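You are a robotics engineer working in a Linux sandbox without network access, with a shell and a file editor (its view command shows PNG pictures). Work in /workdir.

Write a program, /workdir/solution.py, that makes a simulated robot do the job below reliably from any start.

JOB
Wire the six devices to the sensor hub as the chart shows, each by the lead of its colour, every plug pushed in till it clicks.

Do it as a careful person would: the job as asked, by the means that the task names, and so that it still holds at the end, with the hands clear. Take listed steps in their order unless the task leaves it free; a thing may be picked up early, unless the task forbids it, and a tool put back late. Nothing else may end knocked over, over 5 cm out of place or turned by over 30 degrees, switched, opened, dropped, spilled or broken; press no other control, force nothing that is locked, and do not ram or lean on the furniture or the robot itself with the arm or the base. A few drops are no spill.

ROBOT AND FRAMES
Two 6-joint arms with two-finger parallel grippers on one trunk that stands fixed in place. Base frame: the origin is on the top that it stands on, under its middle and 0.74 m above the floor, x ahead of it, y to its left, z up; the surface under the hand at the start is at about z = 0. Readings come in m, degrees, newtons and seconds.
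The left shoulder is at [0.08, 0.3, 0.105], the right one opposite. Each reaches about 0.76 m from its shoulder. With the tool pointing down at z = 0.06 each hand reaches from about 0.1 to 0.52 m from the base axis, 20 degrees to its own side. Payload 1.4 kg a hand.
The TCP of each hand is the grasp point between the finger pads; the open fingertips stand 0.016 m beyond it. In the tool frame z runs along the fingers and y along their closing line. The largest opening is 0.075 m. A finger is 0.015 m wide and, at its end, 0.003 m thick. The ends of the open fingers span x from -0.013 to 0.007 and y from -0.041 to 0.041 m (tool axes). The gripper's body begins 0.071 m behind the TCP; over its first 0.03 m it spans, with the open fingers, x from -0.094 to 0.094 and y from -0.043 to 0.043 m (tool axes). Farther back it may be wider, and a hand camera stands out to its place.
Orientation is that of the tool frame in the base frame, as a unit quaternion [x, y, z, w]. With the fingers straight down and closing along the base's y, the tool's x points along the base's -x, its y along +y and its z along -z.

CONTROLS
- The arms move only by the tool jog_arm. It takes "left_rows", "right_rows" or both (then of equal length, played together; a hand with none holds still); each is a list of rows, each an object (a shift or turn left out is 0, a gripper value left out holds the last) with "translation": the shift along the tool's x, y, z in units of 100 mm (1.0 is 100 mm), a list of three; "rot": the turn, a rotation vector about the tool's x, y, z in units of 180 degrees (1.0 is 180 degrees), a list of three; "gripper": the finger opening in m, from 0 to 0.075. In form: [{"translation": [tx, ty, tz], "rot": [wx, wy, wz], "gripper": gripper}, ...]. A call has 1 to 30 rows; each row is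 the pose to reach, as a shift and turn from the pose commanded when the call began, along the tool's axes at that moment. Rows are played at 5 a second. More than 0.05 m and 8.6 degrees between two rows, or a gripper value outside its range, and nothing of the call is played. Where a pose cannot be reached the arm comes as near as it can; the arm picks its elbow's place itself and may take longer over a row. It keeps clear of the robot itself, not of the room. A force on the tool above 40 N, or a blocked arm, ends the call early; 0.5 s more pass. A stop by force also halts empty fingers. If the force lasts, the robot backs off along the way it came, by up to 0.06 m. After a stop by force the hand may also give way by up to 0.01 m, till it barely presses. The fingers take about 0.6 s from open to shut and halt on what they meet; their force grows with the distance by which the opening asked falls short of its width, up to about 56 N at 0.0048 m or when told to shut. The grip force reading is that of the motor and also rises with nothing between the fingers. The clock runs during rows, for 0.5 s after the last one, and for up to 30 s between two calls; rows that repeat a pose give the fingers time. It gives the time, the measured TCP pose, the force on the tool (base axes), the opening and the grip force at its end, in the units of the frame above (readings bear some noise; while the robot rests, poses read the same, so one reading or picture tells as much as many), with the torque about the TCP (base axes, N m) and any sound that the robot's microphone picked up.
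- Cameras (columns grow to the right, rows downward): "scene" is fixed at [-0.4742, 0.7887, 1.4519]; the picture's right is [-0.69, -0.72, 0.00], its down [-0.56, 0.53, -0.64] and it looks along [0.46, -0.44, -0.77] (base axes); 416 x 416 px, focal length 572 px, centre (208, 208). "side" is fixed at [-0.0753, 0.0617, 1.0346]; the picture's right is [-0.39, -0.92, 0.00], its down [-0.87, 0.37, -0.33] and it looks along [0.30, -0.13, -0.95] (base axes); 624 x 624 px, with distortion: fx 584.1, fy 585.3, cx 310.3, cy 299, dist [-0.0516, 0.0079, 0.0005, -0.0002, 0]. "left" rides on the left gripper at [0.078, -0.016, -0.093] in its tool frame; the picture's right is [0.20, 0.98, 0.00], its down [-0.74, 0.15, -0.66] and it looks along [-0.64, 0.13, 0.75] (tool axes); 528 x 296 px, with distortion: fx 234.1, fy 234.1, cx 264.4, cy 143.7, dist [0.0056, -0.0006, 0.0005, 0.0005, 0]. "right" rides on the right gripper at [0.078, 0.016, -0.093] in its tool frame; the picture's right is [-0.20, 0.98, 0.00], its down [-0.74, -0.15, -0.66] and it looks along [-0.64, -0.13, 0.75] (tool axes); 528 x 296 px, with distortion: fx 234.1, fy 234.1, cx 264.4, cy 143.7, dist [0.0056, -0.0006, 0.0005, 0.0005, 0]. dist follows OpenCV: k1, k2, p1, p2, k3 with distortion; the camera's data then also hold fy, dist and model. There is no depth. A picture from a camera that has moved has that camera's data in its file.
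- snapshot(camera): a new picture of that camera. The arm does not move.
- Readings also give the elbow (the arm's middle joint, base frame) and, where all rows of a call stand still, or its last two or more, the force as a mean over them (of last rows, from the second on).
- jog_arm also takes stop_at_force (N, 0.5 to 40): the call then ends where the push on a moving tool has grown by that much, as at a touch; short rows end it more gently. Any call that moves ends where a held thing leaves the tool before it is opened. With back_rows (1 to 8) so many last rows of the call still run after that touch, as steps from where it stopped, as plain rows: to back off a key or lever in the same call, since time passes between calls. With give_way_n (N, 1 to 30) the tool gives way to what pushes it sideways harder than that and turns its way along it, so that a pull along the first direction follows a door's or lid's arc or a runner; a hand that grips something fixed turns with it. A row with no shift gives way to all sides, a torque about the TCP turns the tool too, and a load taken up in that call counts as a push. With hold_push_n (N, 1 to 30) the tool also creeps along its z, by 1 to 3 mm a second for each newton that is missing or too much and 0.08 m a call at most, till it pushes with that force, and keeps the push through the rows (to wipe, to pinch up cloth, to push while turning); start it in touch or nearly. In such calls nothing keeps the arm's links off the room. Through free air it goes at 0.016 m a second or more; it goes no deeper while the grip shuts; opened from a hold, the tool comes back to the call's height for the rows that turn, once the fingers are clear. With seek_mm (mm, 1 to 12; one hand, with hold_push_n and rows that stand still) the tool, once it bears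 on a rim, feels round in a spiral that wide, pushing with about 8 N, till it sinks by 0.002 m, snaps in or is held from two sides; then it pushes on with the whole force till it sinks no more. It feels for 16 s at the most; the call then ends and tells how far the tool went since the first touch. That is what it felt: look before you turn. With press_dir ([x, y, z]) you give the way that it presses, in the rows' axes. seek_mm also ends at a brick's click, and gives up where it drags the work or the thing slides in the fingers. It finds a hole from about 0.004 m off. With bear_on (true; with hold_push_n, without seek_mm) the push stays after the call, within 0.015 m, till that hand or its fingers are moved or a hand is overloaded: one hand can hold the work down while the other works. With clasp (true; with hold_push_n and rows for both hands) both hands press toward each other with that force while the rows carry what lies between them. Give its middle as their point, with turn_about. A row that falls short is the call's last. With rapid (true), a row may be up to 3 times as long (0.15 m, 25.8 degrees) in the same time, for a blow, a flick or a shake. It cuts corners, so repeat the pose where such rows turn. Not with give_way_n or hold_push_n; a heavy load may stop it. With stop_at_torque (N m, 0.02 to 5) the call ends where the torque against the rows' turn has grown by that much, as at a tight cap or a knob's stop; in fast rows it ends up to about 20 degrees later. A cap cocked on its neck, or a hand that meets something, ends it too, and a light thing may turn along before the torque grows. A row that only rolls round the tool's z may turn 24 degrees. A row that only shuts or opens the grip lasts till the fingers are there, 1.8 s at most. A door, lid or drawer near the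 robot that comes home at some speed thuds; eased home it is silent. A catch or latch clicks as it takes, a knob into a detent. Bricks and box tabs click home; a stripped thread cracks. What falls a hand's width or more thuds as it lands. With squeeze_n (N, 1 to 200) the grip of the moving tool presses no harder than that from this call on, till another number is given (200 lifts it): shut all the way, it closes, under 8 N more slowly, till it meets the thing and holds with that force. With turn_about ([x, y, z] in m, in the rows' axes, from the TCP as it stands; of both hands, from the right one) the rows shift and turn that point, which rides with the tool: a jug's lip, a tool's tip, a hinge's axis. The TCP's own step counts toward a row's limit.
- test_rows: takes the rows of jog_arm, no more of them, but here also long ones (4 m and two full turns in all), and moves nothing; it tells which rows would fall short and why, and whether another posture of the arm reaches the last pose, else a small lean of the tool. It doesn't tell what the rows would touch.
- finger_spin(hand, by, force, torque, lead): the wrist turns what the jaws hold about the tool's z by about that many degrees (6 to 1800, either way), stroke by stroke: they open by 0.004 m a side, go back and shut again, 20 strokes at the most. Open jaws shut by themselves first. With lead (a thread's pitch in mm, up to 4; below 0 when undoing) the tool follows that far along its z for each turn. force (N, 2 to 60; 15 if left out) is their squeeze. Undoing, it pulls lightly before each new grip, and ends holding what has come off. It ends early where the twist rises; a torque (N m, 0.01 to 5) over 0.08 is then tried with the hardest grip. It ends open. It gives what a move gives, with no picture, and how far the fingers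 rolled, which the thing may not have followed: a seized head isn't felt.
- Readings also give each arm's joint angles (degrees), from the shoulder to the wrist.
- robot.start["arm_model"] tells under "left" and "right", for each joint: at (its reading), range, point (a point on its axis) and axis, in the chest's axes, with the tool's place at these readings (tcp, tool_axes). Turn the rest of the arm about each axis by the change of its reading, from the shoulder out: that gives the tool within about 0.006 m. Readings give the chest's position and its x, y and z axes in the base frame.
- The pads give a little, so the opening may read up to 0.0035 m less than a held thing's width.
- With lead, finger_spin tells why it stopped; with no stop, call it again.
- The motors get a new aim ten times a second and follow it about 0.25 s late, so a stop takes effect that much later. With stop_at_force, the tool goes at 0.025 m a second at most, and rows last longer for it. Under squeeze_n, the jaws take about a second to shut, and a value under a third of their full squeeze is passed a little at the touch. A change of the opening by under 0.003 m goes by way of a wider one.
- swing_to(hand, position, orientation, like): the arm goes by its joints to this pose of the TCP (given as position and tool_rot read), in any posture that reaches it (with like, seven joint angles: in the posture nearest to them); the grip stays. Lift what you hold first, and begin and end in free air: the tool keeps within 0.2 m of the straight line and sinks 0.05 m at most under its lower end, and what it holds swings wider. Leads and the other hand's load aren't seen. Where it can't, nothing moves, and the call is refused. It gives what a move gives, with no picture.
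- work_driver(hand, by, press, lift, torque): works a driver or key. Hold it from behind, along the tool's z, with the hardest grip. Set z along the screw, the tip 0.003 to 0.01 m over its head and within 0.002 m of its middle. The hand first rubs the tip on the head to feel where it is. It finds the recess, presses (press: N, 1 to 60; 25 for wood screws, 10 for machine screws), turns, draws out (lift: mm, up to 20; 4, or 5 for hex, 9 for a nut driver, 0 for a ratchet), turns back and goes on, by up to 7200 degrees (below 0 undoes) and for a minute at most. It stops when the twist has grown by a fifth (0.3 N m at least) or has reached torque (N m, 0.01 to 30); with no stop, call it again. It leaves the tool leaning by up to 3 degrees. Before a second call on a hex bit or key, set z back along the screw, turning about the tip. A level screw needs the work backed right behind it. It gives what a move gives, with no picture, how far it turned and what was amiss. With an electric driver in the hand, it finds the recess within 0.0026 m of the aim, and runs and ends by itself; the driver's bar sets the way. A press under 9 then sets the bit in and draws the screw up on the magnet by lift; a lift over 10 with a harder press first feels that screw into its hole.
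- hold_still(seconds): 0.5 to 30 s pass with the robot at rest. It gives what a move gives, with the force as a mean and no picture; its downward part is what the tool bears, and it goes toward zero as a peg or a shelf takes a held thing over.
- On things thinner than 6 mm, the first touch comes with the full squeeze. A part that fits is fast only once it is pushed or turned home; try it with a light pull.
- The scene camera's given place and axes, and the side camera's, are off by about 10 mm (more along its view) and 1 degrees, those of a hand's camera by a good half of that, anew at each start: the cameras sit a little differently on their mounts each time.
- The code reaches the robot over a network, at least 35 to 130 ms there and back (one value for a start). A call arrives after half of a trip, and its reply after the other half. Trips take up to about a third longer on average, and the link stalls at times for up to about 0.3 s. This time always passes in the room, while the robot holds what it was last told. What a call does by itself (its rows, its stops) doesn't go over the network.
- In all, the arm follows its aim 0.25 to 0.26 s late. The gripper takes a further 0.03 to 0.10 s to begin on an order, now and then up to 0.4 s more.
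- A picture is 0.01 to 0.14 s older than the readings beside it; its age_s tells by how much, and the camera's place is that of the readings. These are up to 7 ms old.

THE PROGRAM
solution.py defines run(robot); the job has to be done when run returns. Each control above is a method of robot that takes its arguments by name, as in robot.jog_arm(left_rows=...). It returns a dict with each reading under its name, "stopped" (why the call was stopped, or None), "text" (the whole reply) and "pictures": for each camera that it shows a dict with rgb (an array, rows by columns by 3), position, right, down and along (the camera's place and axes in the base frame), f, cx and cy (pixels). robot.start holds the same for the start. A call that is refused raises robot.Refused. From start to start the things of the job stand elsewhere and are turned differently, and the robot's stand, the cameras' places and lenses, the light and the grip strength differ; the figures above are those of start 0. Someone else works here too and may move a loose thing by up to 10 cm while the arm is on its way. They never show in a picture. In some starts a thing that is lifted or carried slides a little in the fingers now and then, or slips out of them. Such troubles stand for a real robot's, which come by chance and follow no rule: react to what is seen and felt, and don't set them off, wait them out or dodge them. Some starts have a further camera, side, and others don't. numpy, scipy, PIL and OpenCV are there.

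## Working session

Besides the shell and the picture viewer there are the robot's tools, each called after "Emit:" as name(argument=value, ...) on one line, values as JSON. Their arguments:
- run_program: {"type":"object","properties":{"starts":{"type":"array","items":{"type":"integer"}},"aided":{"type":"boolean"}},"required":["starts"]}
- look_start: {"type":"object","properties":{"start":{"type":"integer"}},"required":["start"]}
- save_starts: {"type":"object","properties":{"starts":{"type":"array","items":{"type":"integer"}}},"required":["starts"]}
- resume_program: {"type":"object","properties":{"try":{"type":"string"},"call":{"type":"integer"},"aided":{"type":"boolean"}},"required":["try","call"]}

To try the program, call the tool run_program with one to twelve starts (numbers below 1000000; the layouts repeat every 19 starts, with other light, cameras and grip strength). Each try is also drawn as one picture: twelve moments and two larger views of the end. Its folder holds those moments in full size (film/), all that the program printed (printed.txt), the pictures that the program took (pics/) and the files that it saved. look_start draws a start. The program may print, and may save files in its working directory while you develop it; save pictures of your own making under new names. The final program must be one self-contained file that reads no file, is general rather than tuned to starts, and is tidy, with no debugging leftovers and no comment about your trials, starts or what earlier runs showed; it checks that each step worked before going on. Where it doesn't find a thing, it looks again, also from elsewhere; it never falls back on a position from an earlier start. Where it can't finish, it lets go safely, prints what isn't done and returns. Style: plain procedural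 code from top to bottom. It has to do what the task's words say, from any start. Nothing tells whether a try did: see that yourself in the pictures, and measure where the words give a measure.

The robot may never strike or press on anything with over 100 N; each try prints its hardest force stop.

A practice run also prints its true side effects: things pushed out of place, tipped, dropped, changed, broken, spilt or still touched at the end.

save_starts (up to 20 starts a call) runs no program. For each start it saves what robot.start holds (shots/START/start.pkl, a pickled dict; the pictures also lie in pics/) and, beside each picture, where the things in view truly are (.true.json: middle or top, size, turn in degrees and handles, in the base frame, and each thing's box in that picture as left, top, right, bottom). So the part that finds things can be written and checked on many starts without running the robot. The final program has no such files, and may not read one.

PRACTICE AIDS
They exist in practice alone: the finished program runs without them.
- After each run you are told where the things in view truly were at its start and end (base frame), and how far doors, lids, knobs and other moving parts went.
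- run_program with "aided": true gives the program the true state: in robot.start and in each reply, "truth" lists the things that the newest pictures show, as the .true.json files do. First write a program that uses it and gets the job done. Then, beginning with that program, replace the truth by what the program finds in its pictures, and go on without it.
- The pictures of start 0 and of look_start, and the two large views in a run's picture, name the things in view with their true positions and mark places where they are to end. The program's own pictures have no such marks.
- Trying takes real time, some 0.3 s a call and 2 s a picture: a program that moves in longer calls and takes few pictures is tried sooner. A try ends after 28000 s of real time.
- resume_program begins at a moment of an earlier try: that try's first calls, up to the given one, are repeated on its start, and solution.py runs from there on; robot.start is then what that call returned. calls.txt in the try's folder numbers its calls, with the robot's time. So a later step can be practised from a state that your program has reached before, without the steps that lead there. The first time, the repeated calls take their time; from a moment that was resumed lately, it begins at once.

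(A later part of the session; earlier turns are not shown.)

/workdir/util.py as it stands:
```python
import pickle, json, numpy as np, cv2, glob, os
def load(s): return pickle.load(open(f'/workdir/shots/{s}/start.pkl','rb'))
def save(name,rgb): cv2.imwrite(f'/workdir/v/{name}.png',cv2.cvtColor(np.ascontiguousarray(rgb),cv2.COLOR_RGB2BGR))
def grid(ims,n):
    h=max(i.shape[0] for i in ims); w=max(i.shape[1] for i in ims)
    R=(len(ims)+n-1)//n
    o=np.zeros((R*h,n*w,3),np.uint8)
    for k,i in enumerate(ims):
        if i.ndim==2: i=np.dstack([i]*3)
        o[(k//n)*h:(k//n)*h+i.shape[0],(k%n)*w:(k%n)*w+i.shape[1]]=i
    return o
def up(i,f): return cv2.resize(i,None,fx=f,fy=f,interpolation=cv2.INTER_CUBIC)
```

View /workdir/v/z.png

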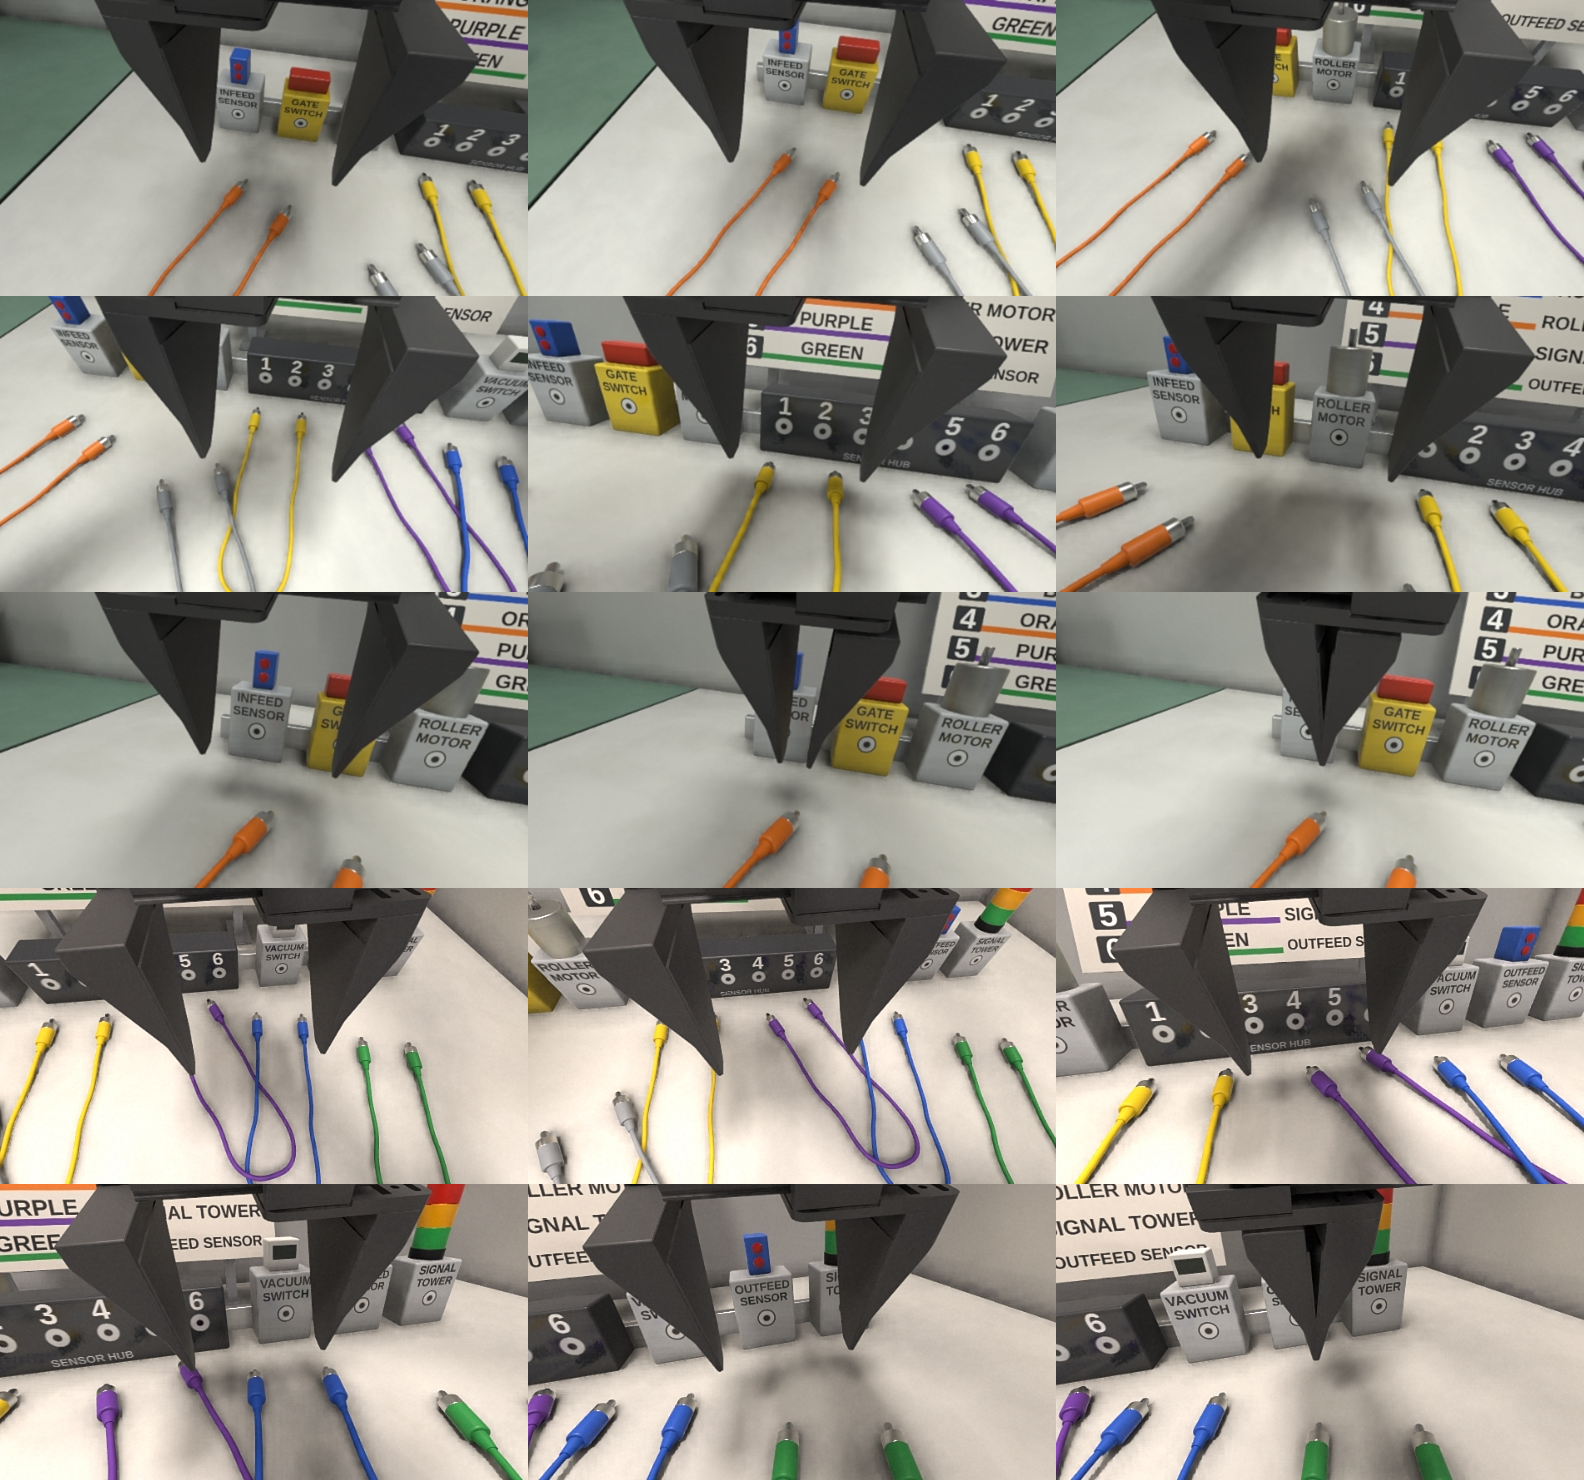

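View /workdir/v/z2.png

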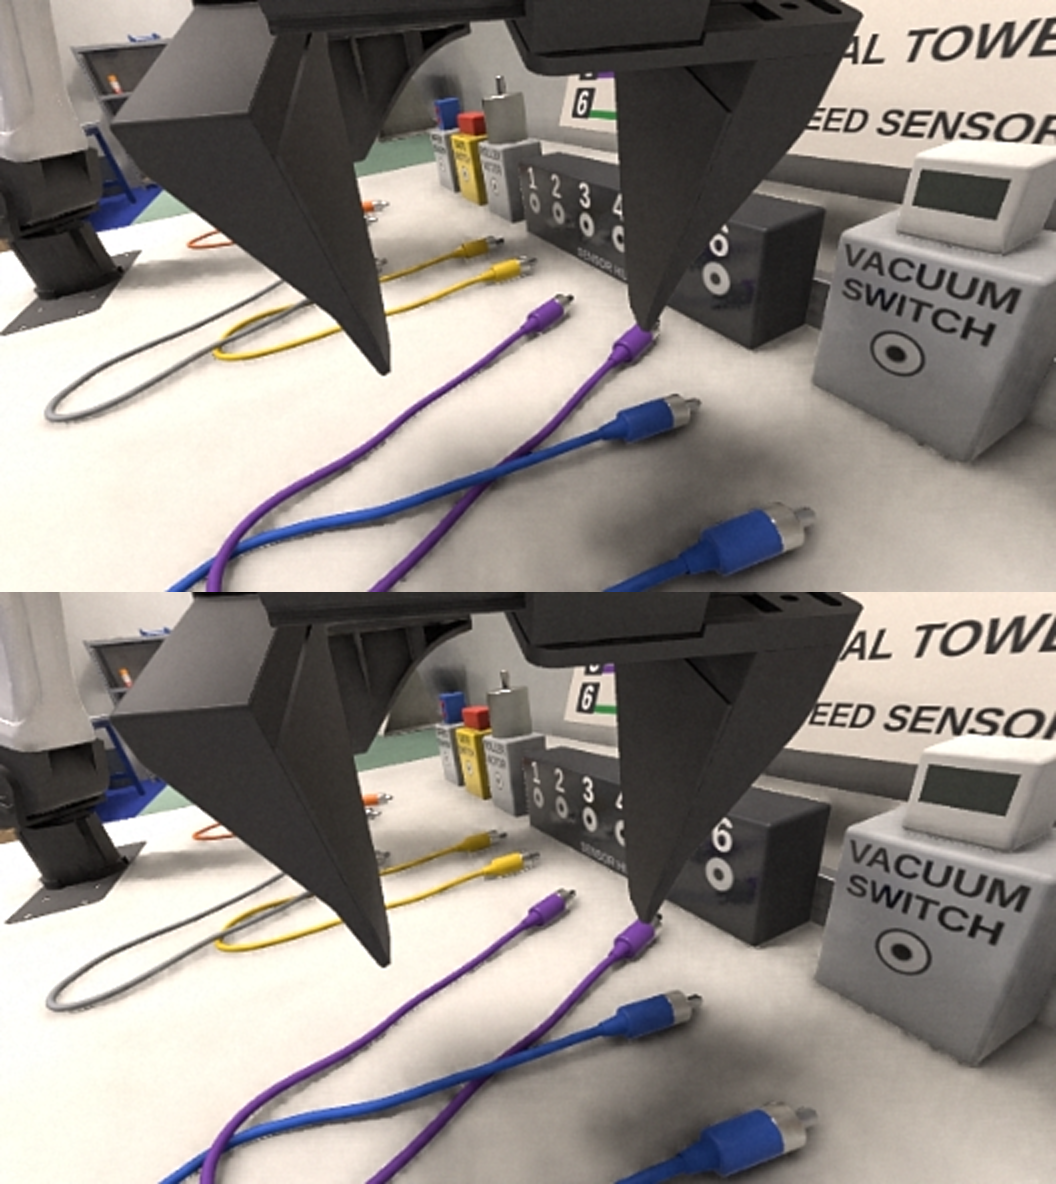

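```bash
cd /workdir; cat >> util.py <<'E'
from scipy.spatial.transform import Rotation as Rot
np.set_printoptions(precision=4,suppress=True,linewidth=170)
def camR(p):
    M=np.array([p['right'],p['down'],p['along']]).T
    u,_,v=np.linalg.svd(M); return u@v
def proj(p,X,R=None,t=None):
    R=camR(p) if R is None else R; t=np.array(p['position']) if t is None else t
    c=(np.asarray(X)-t)@R
    z=np.maximum(c[...,2],1e-3); x=c[...,0]/z; y=c[...,1]/z
    k1,k2,p1,p2,k3=p.get('dist',np.zeros(5)); r2=np.minimum(x*x+y*y,4); s=1+r2*(k1+r2*(k2+r2*k3))
    return np.stack([p['f']*(x*s+2*p1*x*y+p2*(r2+2*x*x))+p['cx'],p.get('fy',p['f'])*(y*s+p1*(r2+2*y*y)+2*p2*x*y)+p['cy']],-1)
def warp(p,X,R=None,t=None):
    uv=proj(p,X,R,t).astype(np.float32)
    return cv2.remap(p['rgb'],uv[...,0],uv[...,1],cv2.INTER_CUBIC)
E
python3 -c "
from util import *
L=pickle.load(open('runs/002_start8/log.pkl','rb'))
P=[p for t,r in L[1:] for c,p in r['pictures'].items() if c!='side']
y,z=np.meshgrid(np.arange(0.45,-0.45,-0.0005),np.arange(0.11,-0.03,-0.0005))
X=np.stack([y*0+0.48,y,z],-1)
save('z',grid([warp(P[i],X) for i in (0,4,5,6,9,12,17)],1))
S=[p['rgb'] for t,r in L[1:] for c,p in r['pictures'].items() if c=='side']
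save('z2',grid([S[0],S[2]],2))
"
```

```text
(no output)
```

View /workdir/v/z.png

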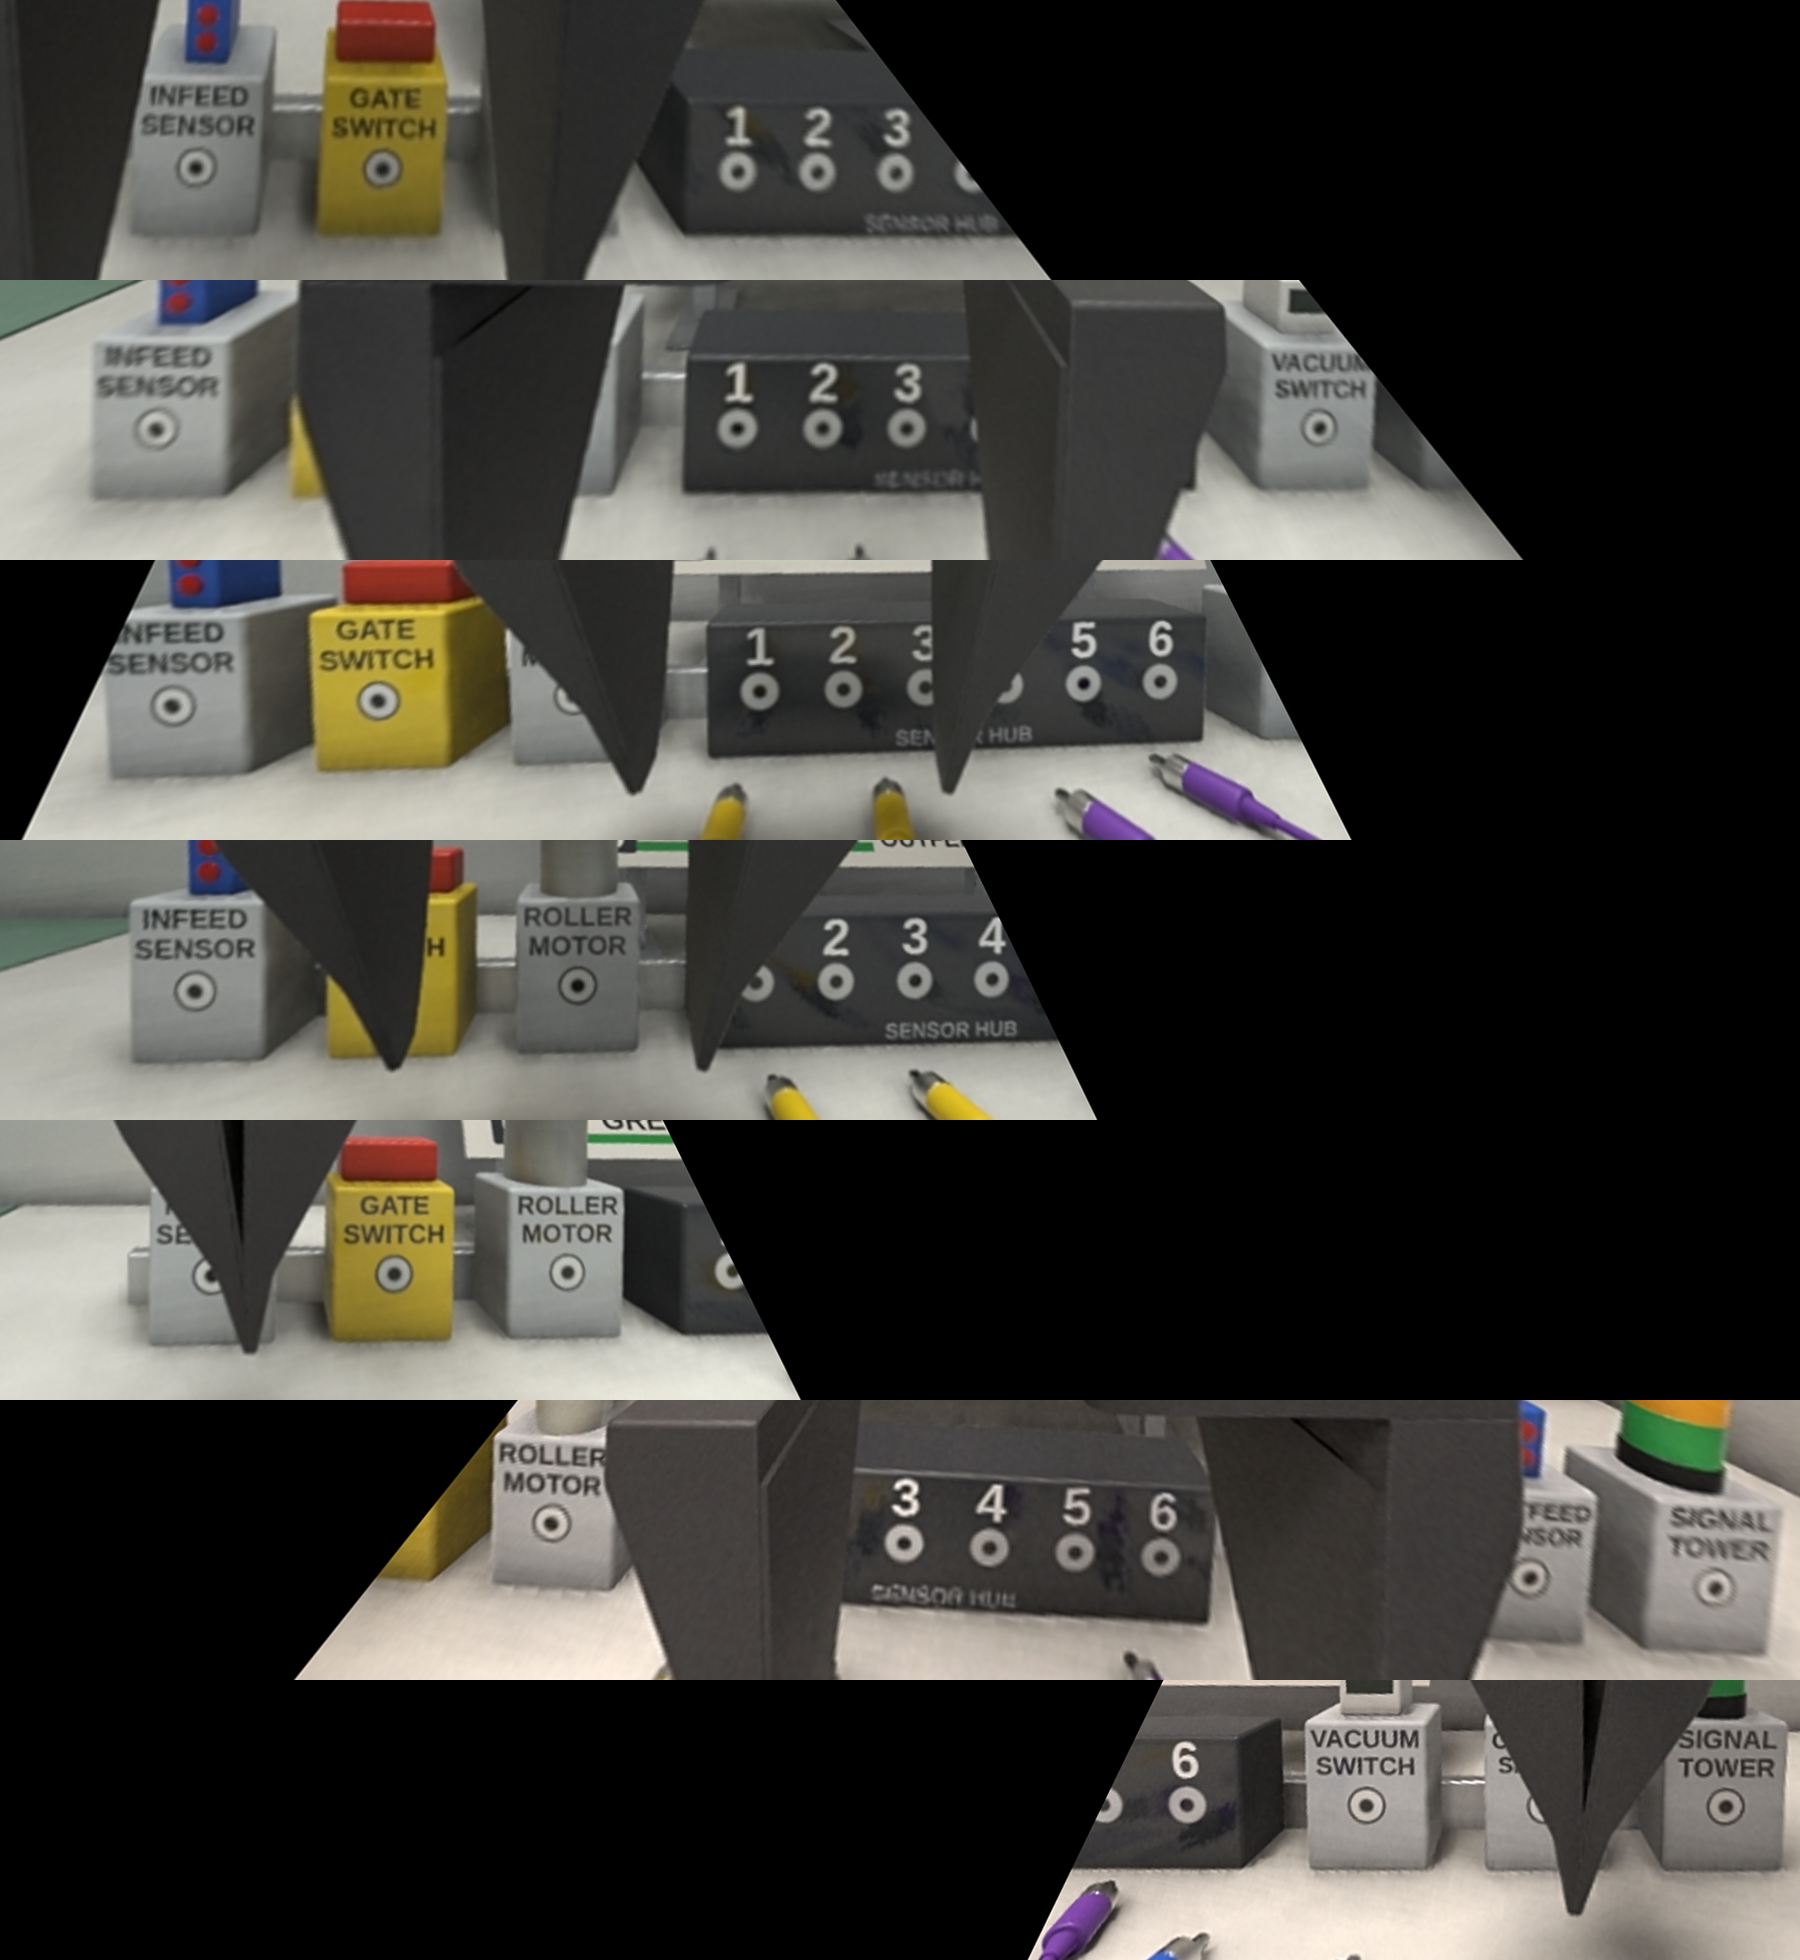

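View /workdir/v/z2.png

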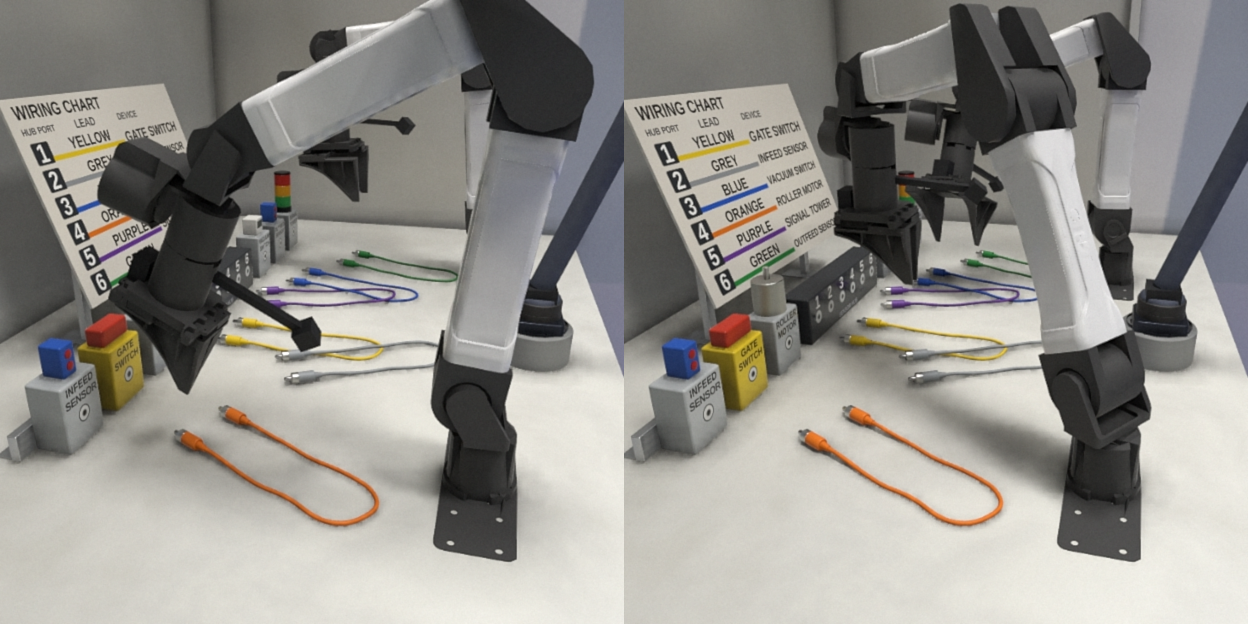

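```bash
cd /workdir; cat > a1.py <<'E'
from util import *
L=pickle.load(open('runs/002_start8/log.pkl','rb'))
P=[(c,p,r) for t,r in L[1:] for c,p in r['pictures'].items() if c!='side']
p=P[14][1]
y,z=np.meshgrid(np.arange(0.0,-0.3,-0.0002),np.arange(0.08,-0.01,-0.0002))
a=warp(p,np.stack([y*0+0.48,y,z],-1))
p=P[15][1]
x,y=np.meshgrid(np.arange(0.3,0.45,0.0002),np.arange(0.0,-0.3,-0.0002),indexing='ij')
b=warp(P[14][1],np.stack([x,y,x*0+0.007],-1))[::-1]
save('z',np.vstack([a,b]))
E
python3 a1.py
```

```text
(no output)
```

View /workdir/v/z.png

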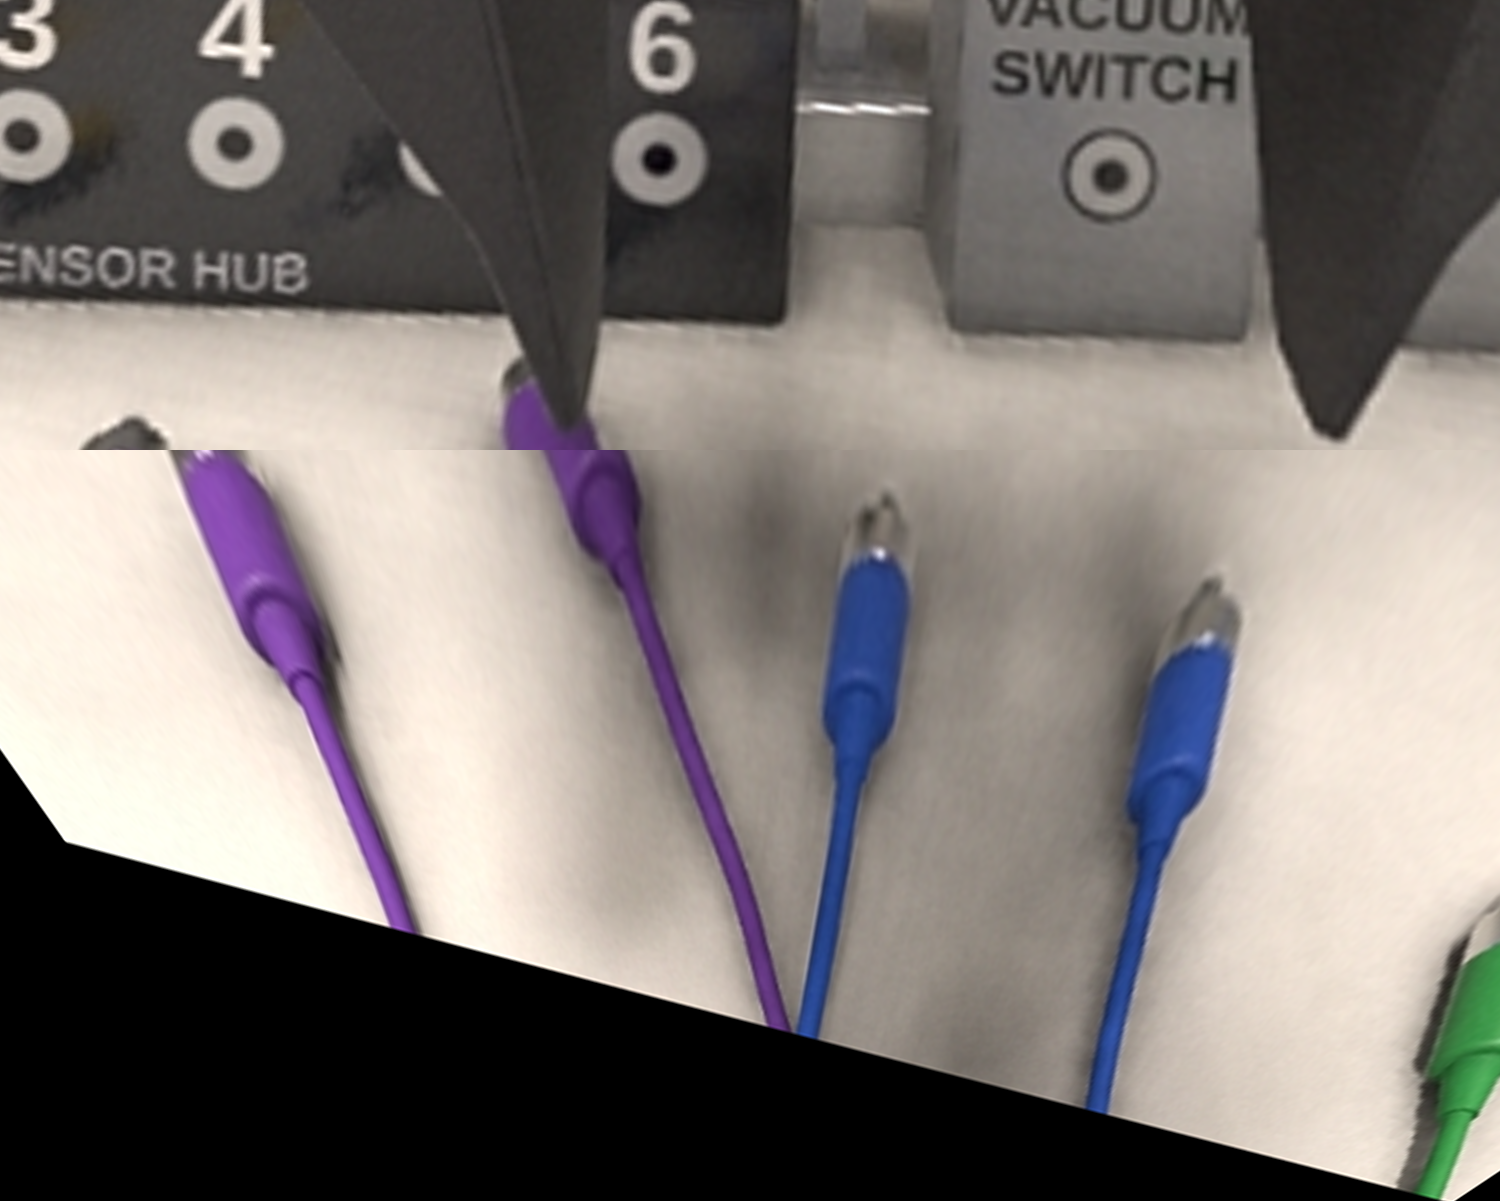

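```bash
cd /workdir; cat > devlib.py <<'E'
import numpy as np, pickle, time
from scipy.spatial.transform import Rotation as Rot
np.set_printoptions(precision=4,suppress=True,linewidth=170)
DOWN=np.diag([-1.,1,-1])
def ori(yaw,tilt,roll=0):
    return Rot.from_euler('ZXY',[yaw,roll,-tilt],degrees=True).as_matrix()@DOWN
class Dev:
    def __init__(s,robot):
        s.robot=robot; s.log=[('start',robot.start)]; s.r=robot.start; s.std=set(robot.start)
        s.cmd={h:s.pose(h) for h in('left','right')}
    def pose(s,h): return np.array(s.r[h+'_position']),Rot.from_quat(s.r[h+'_tool_rot']).as_matrix()
    def rec(s,tag,r):
        s.log.append((tag,r))
        if 'left_position' in r: s.r=r
        ex={k:v for k,v in r.items() if k not in s.std and 'joints allow' not in k and k!='taken' and k!='truth' and 'mean' not in k}
        if ex or r['stopped']: print('   !!',r['stopped'],ex)
        return r
    def go(s,h,p,R,g=None,step=0.03,hold=0,**kw):
        p0,R0=s.cmd[h]; p=np.array(p,float)
        d=R0.T@(p-p0); w=Rot.from_matrix(R0.T@R).as_rotvec()
        n=int(max(1,np.ceil(np.linalg.norm(d)/step),np.ceil(np.degrees(np.linalg.norm(w))/6)))
        rows=[dict(translation=list(d*min(k,n)/n*10),rot=list(w*min(k,n)/n/np.pi)) for k in range(1,n+1+hold)]
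        if g is not None:
            for r in rows: r['gripper']=g
        r=s.rec('go',s.robot.jog_arm(**{h+'_rows':rows},**kw)); s.cmd[h]=(p,R)
        r['cmd']=(h,p,R)
        s.show(h)
        if r['stopped'] or 'out of reach' in r['text']: s.cmd[h]=s.pose(h)
        return r
    def show(s,h):
        p,R=s.cmd[h]; pm,Rm=s.pose(h); r=s.r
        print(len(s.log)-1,h[0],'cmd',p,'err',np.round((pm-p)*1e3,1),np.round(np.degrees(Rot.from_matrix(Rm@R.T).as_rotvec()),1),'F',r[h+'_ft_force'],'gap',r[h+'_finger_gap'],r[h+'_grasp_force'],'t',r['clock'])
    def snap(s,c):
        r=s.robot.snapshot(camera=c); r['state']=s.r; s.log.append(('snap',r)); return r
    def hold(s,h,t=1):
        r=s.rec('hold',s.robot.hold_still(seconds=t)); s.show(h); return r
    def plug(s,r,name,near):
        T=[t for t in r['truth'] if t['name']==name+' plug']
        return min(T,key=lambda t:np.linalg.norm(np.array(t['centre'])-near))
    def save(s): pickle.dump(s.log,open('log.pkl','wb'))
E
cat devlib.py > solution.py; cat >> solution.py <<'E'
def run(robot):
    D=Dev(robot); h='left'
    D.go(h,(0.30,0.30,0.15),ori(0,10),g=0.0)
    D.go('right',(0.30,-0.30,0.15),ori(0,10),g=0.0)
    D.go(h,(0.27,0.47,0.17),ori(10,0),g=0.014,hold=3); D.snap('side')
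    D.go(h,(0.27,0.47,0.17),ori(100,0),g=0.014,hold=3); D.snap('side')
    D.go(h,(0.27,0.36,0.10),ori(-24,35),g=0.03,hold=3); r=D.snap(h)
    t=D.plug(r,'orange',(0.359,0.316,0)); print(t)
    c=np.array(t['centre']); R=ori(t['yaw']+90,35)
    tcp=c-R@np.array([-0.003,0,0.009])
    D.go(h,tcp+[0,0,0.03],R,hold=3); D.snap(h)
    D.go(h,tcp+[0,0,0.012],R,hold=3); D.snap(h); D.snap('side')
    for dz in (0.008,0.004,0,-0.004):
        D.go(h,tcp+[0,0,dz],R,hold=2)
    D.snap(h); D.snap('side')
    D.go(h,tcp+[0,0,0],R,hold=2)
    D.go(h,tcp,R,g=0,hold=5); D.snap(h)
    def rep():
        r=D.snap(h); p,Rm=D.pose(h); t=D.plug(r,'orange',p)
        print('   plug in tool',np.round(Rm.T@(np.array(t['centre'])-p)*1e3,1),t['yaw']+90,t['tilt'],t['foot_top_z'],t['centre'])
    rep()
    D.go(h,tcp+[0,0,0.04],R,hold=3); rep(); D.snap('side')
    for p,R in [((0.42,0.36,0.045),ori(0,35)),((0.42,0.27,0.045),ori(0,35)),((0.42,0.18,0.045),ori(0,35)),((0.42,0.27,0.045),ori(0,35)),((0.42,0.27,0.065),ori(0,25)),((0.42,0.27,0.065),ori(0,45)),((0.42,0.08,0.06),ori(0,35)),((0.42,0.08,0.06),ori(0,35,-20)),((0.36,0.12,0.07),ori(0,0))]:
        D.go(h,p,R,hold=3); rep()
    D.go('right',(0.36,-0.10,0.06),ori(75,35),g=0.075,hold=3); D.snap('right')
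    D.go('right',(0.37,0.02,0.05),ori(75,30),g=0.075,hold=3); D.snap('right'); D.snap('side')
    D.save()
E
```

```text
(no output)
```

Emit:
run_program(starts=[8], aided=true)

```text
start 8: the program ran to its end; ended at 57 s after 49 calls; force stops 0; side effects: sw orange lead a is still touched; picture: runs/003_start8/film.png
truly, at the start (base frame, m): grey lead middle [0.19, 0.064, 0.004]; grey plug middle [0.282, 0.151, 0.007], turned -60.0 degrees; grey plug middle [0.313, 0.095, 0.007], turned -63.0 degrees; yellow lead middle [0.29, 0.042, 0.003]; yellow plug middle [0.412, 0.073, 0.007], turned -91.0 degrees; yellow plug middle [0.412, 0.009, 0.007], turned -91.0 degrees; orange lead middle [0.234, 0.338, 0.003]; orange plug middle [0.359, 0.316, 0.007], turned -114.0 degrees; orange plug middle [0.332, 0.258, 0.007], turned -114.0 degrees; blue lead middle [0.265, -0.192, 0.004]; blue plug middle [0.391, -0.184, 0.008], turned -98.0 degrees; blue plug middle [0.379, -0.245, 0.007], turned -101.0 degrees; green lead middle [0.203, -0.311, 0.003]; green plug middle [0.33, -0.313, 0.007], turned -106.0 degrees; green plug middle [0.312, -0.375, 0.007], turned -106.0 degrees; purple lead middle [0.299, -0.145, 0.004]
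truly, at the end (base frame, m): grey lead middle [0.19, 0.064, 0.004]; grey plug middle [0.282, 0.151, 0.007], turned -60.0 degrees; grey plug middle [0.313, 0.095, 0.007], turned -63.0 degrees; yellow lead middle [0.29, 0.042, 0.003]; yellow plug middle [0.412, 0.073, 0.007], turned -91.0 degrees; yellow plug middle [0.412, 0.009, 0.007], turned -91.0 degrees; orange lead middle [0.263, 0.184, 0.044]; orange plug middle [0.36, 0.12, 0.059], turned -96.0 degrees; orange plug middle [0.344, 0.106, 0.007], turned -142.0 degrees; blue lead middle [0.265, -0.192, 0.004]; blue plug middle [0.379, -0.245, 0.007], turned -101.0 degrees; green lead middle [0.203, -0.311, 0.003]; green plug middle [0.33, -0.313, 0.007], turned -106.0 degrees; green plug middle [0.312, -0.375, 0.007], turned -106.0 degrees; purple lead middle [0.299, -0.145, 0.004]; purple plug middle [0.402, -0.072, 0.007], turned -69.0 degrees
.03 0.1 t 23.2
17 l cmd [0.352  0.3191 0.0087] err [-2.  -2.3  4.1] [-0.8  0.3 -0.2] F [-7.4, 4.3, 21.4] gap 0.03 0.7 t 24.4
20 l cmd [0.352  0.3191 0.0127] err [-1.5 -2.3  1. ] [-0.8  0.1 -0.3] F [-5.8, 2.8, 8.0] gap 0.03 0.6 t 26.1
21 l cmd [0.352  0.3191 0.0127] err [-1.3 -2.8  1. ] [-1.   0.2 -0.2] F [-5.5, 0.1, 6.2] gap 0.0127 56.8 t 28.1
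   plug in tool [-1.9 -0.3  9.6] -27.0 90 [-0.001, 0.015] [0.357, 0.313, 0.007]
24 l cmd [0.352  0.3191 0.0527] err [ 0.6 -1.2 -0.7] [-0.3 -0.   0.1] F [-0.2, -0.1, -3.0] gap 0.0127 57.2 t 30.0
   plug in tool [-1.1 -0.  10.6] -26.0 90 [0.037, 0.052] [0.359, 0.315, 0.044]
27 l cmd [0.42  0.36  0.045] err [-3.  -1.7 -1.5] [-0.4  0.6 -0.6] F [-3.5, -1.4, -0.4] gap 0.0127 56.3 t 32.4
   plug in tool [-0.7 -1.2  9.6] -4.0 89 [0.028, 0.044] [0.423, 0.357, 0.036]
29 l cmd [0.42  0.27  0.045] err [-2.1 -0.5 -1.2] [-0.3  0.6 -0.6] F [2.0, 0.2, 0.8] gap 0.0127 57.2 t 34.3
   plug in tool [ 0.8 -0.4 10.1] -4.0 88 [0.027, 0.044] [0.423, 0.269, 0.035]
31 l cmd [0.42  0.18  0.045] err [ 0.1 -1.1  0.6] [-0.4 -0.3 -0.6] F [-3.0, 2.3, -1.4] gap 0.0127 57.1 t 36.5
   plug in tool [ 1.5  0.2 10.7] -4.0 88 [0.027, 0.044] [0.425, 0.179, 0.036]
33 l cmd [0.42  0.27  0.045] err [-1.9  0.7 -1.3] [-0.2  0.6  0.5] F [3.2, -0.2, 0.5] gap 0.0127 56.8 t 38.7
   plug in tool [0.9 0.3 9.9] -3.0 88 [0.026, 0.044] [0.423, 0.271, 0.035]
35 l cmd [0.42  0.27  0.065] err [0.9 0.1 0.3] [ 0.2 -0.4  0.5] F [-2.1, -1.0, -1.1] gap 0.0127 56.6 t 40.4
   plug in tool [ 1.2 -0.2  9.7] -4.0 79 [0.043, 0.068] [0.424, 0.27, 0.056]
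37 l cmd [0.42  0.27  0.065] err [-2.3 -0.9 -2.1] [-0.5  0.8  0. ] F [3.4, -0.2, 0.0] gap 0.0127 57.1 t 42.6
   plug in tool [ 1.  -0.  10.1] -2.0 98 [0.044, 0.066] [0.424, 0.269, 0.055]
39 l cmd [0.42 0.08 0.06] err [-0.2 -0.9  1.1] [-0.2 -0.3 -0.5] F [-3.0, 3.1, -1.6] gap 0.0127 56.8 t 45.4
   plug in tool [ 3.6  1.  12.3] -4.0 88 [0.04, 0.058] [0.424, 0.08, 0.049]
41 l cmd [0.42 0.08 0.06] err [-0.9  2.7 -2.3] [ 1.1  0.4 -0.1] F [3.4, -2.4, 0.0] gap 0.0127 57.2 t 47.6
   plug in tool [ 2.8  1.9 11. ] -4.0 89 [0.038, 0.056] [0.423, 0.081, 0.047]
43 l cmd [0.36 0.12 0.07] err [0.9 0.4 1.2] [ 0.1 -0.6  0.3] F [-4.3, 1.4, -0.5] gap 0.0127 57.2 t 50.3
   plug in tool [ 1.  -1.4 12.2] -6.0 54 [0.038, 0.079] [0.36, 0.119, 0.059]
45 r cmd [ 0.36 -0.1   0.06] err [-1.1 -2.4 -1.5] [-0.6  0.5 -0.6] F [-2.7, -1.4, -0.9] gap 0.075 0.0 t 54.5
47 r cmd [0.37 0.02 0.05] err [-0.4  2.1  1.9] [ 0.6 -0.3  0.5] F [-2.9, -2.3, 0.1] gap 0.075 0.0 t 56.9
```

```bash
cd /workdir; head -16 runs/003_start8/printed.txt | cut -c1-220; python3 -c "
from util import *
L=pickle.load(open('runs/003_start8/log.pkl','rb'))
S=[p['rgb'] for t,r in L[1:] for c,p in r['pictures'].items() if c=='side']
save('z2',grid([S[0],S[1],S[3]],3))
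P=[p['rgb'][::-1,::-1] for t,r in L[1:] for c,p in r['pictures'].items() if c!='side']
print(len(P))
save('z',grid([up(P[i],1.5) for i in (1,3,4,8,10,15,-2,-1)],2))
"
```

```text
1 l cmd [0.3  0.3  0.15] err [-2.2 -1.2 -0.3] [-0.5  0.9  0.4] F [2.3, -0.8, 0.8] gap 0.0 43.7 t 1.4
2 r cmd [ 0.3  -0.3   0.15] err [-2.8  1.6  0. ] [ 0.5  0.9 -0.3] F [1.8, 0.7, 0.9] gap 0.0 39.0 t 2.8
3 l cmd [0.27 0.47 0.17] err [ 0.8 -0.9 -1.5] [-0.3 -0.5  0.4] F [-2.9, -2.3, -2.3] gap 0.0139 0.1 t 5.3
5 l cmd [0.27 0.47 0.17] err [-0.2 -1.4 -1.2] [-0.4  0.2 -0.5] F [2.7, 2.3, 1.8] gap 0.0139 0.1 t 9.7
7 l cmd [0.27 0.36 0.1 ] err [-2.3  0.2 -1.5] [-0.4  0.7  0.8] F [2.1, 0.8, 1.8] gap 0.03 0.1 t 15.4
{'name': 'orange plug', 'centre': [0.359, 0.316, 0.007], 'size': [0.014, 0.014, 0.05], 'yaw': -114.0, 'tilt': 90, 'foot_top_z': [0.0, 0.014]}
9 l cmd [0.352  0.3191 0.0427] err [-1.4 -1.9 -0.9] [-0.3  0.3 -0.6] F [-2.7, -0.6, 0.5] gap 0.03 0.0 t 17.6
11 l cmd [0.352  0.3191 0.0247] err [-0.6 -1.9  0.8] [-0.2  0.1 -0.5] F [-0.4, 0.9, 2.0] gap 0.03 0.0 t 19.2
14 l cmd [0.352  0.3191 0.0207] err [-0.  -1.9  1.4] [-0.2  0.1 -0.5] F [-0.2, 1.3, 1.0] gap 0.03 0.0 t 20.7
15 l cmd [0.352  0.3191 0.0167] err [-0.9 -1.7  0.5] [-0.2  0.1 -0.5] F [0.3, -0.3, 2.1] gap 0.03 0.0 t 21.9
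16 l cmd [0.352  0.3191 0.0127] err [-1.5 -1.3  1.2] [-0.3  0.3 -0.5] F [-1.6, 1.1, 7.7] gap 0.03 0.1 t 23.2
17 l cmd [0.352  0.3191 0.0087] err [-2.  -2.3  4.1] [-0.8  0.3 -0.2] F [-7.4, 4.3, 21.4] gap 0.03 0.7 t 24.4
20 l cmd [0.352  0.3191 0.0127] err [-1.5 -2.3  1. ] [-0.8  0.1 -0.3] F [-5.8, 2.8, 8.0] gap 0.03 0.6 t 26.1
21 l cmd [0.352  0.3191 0.0127] err [-1.3 -2.8  1. ] [-1.   0.2 -0.2] F [-5.5, 0.1, 6.2] gap 0.0127 56.8 t 28.1
   plug in tool [-1.9 -0.3  9.6] -27.0 90 [-0.001, 0.015] [0.357, 0.313, 0.007]
24 l cmd [0.352  0.3191 0.0527] err [ 0.6 -1.2 -0.7] [-0.3 -0.   0.1] F [-0.2, -0.1, -3.0] gap 0.0127 57.2 t 30.0
18
```

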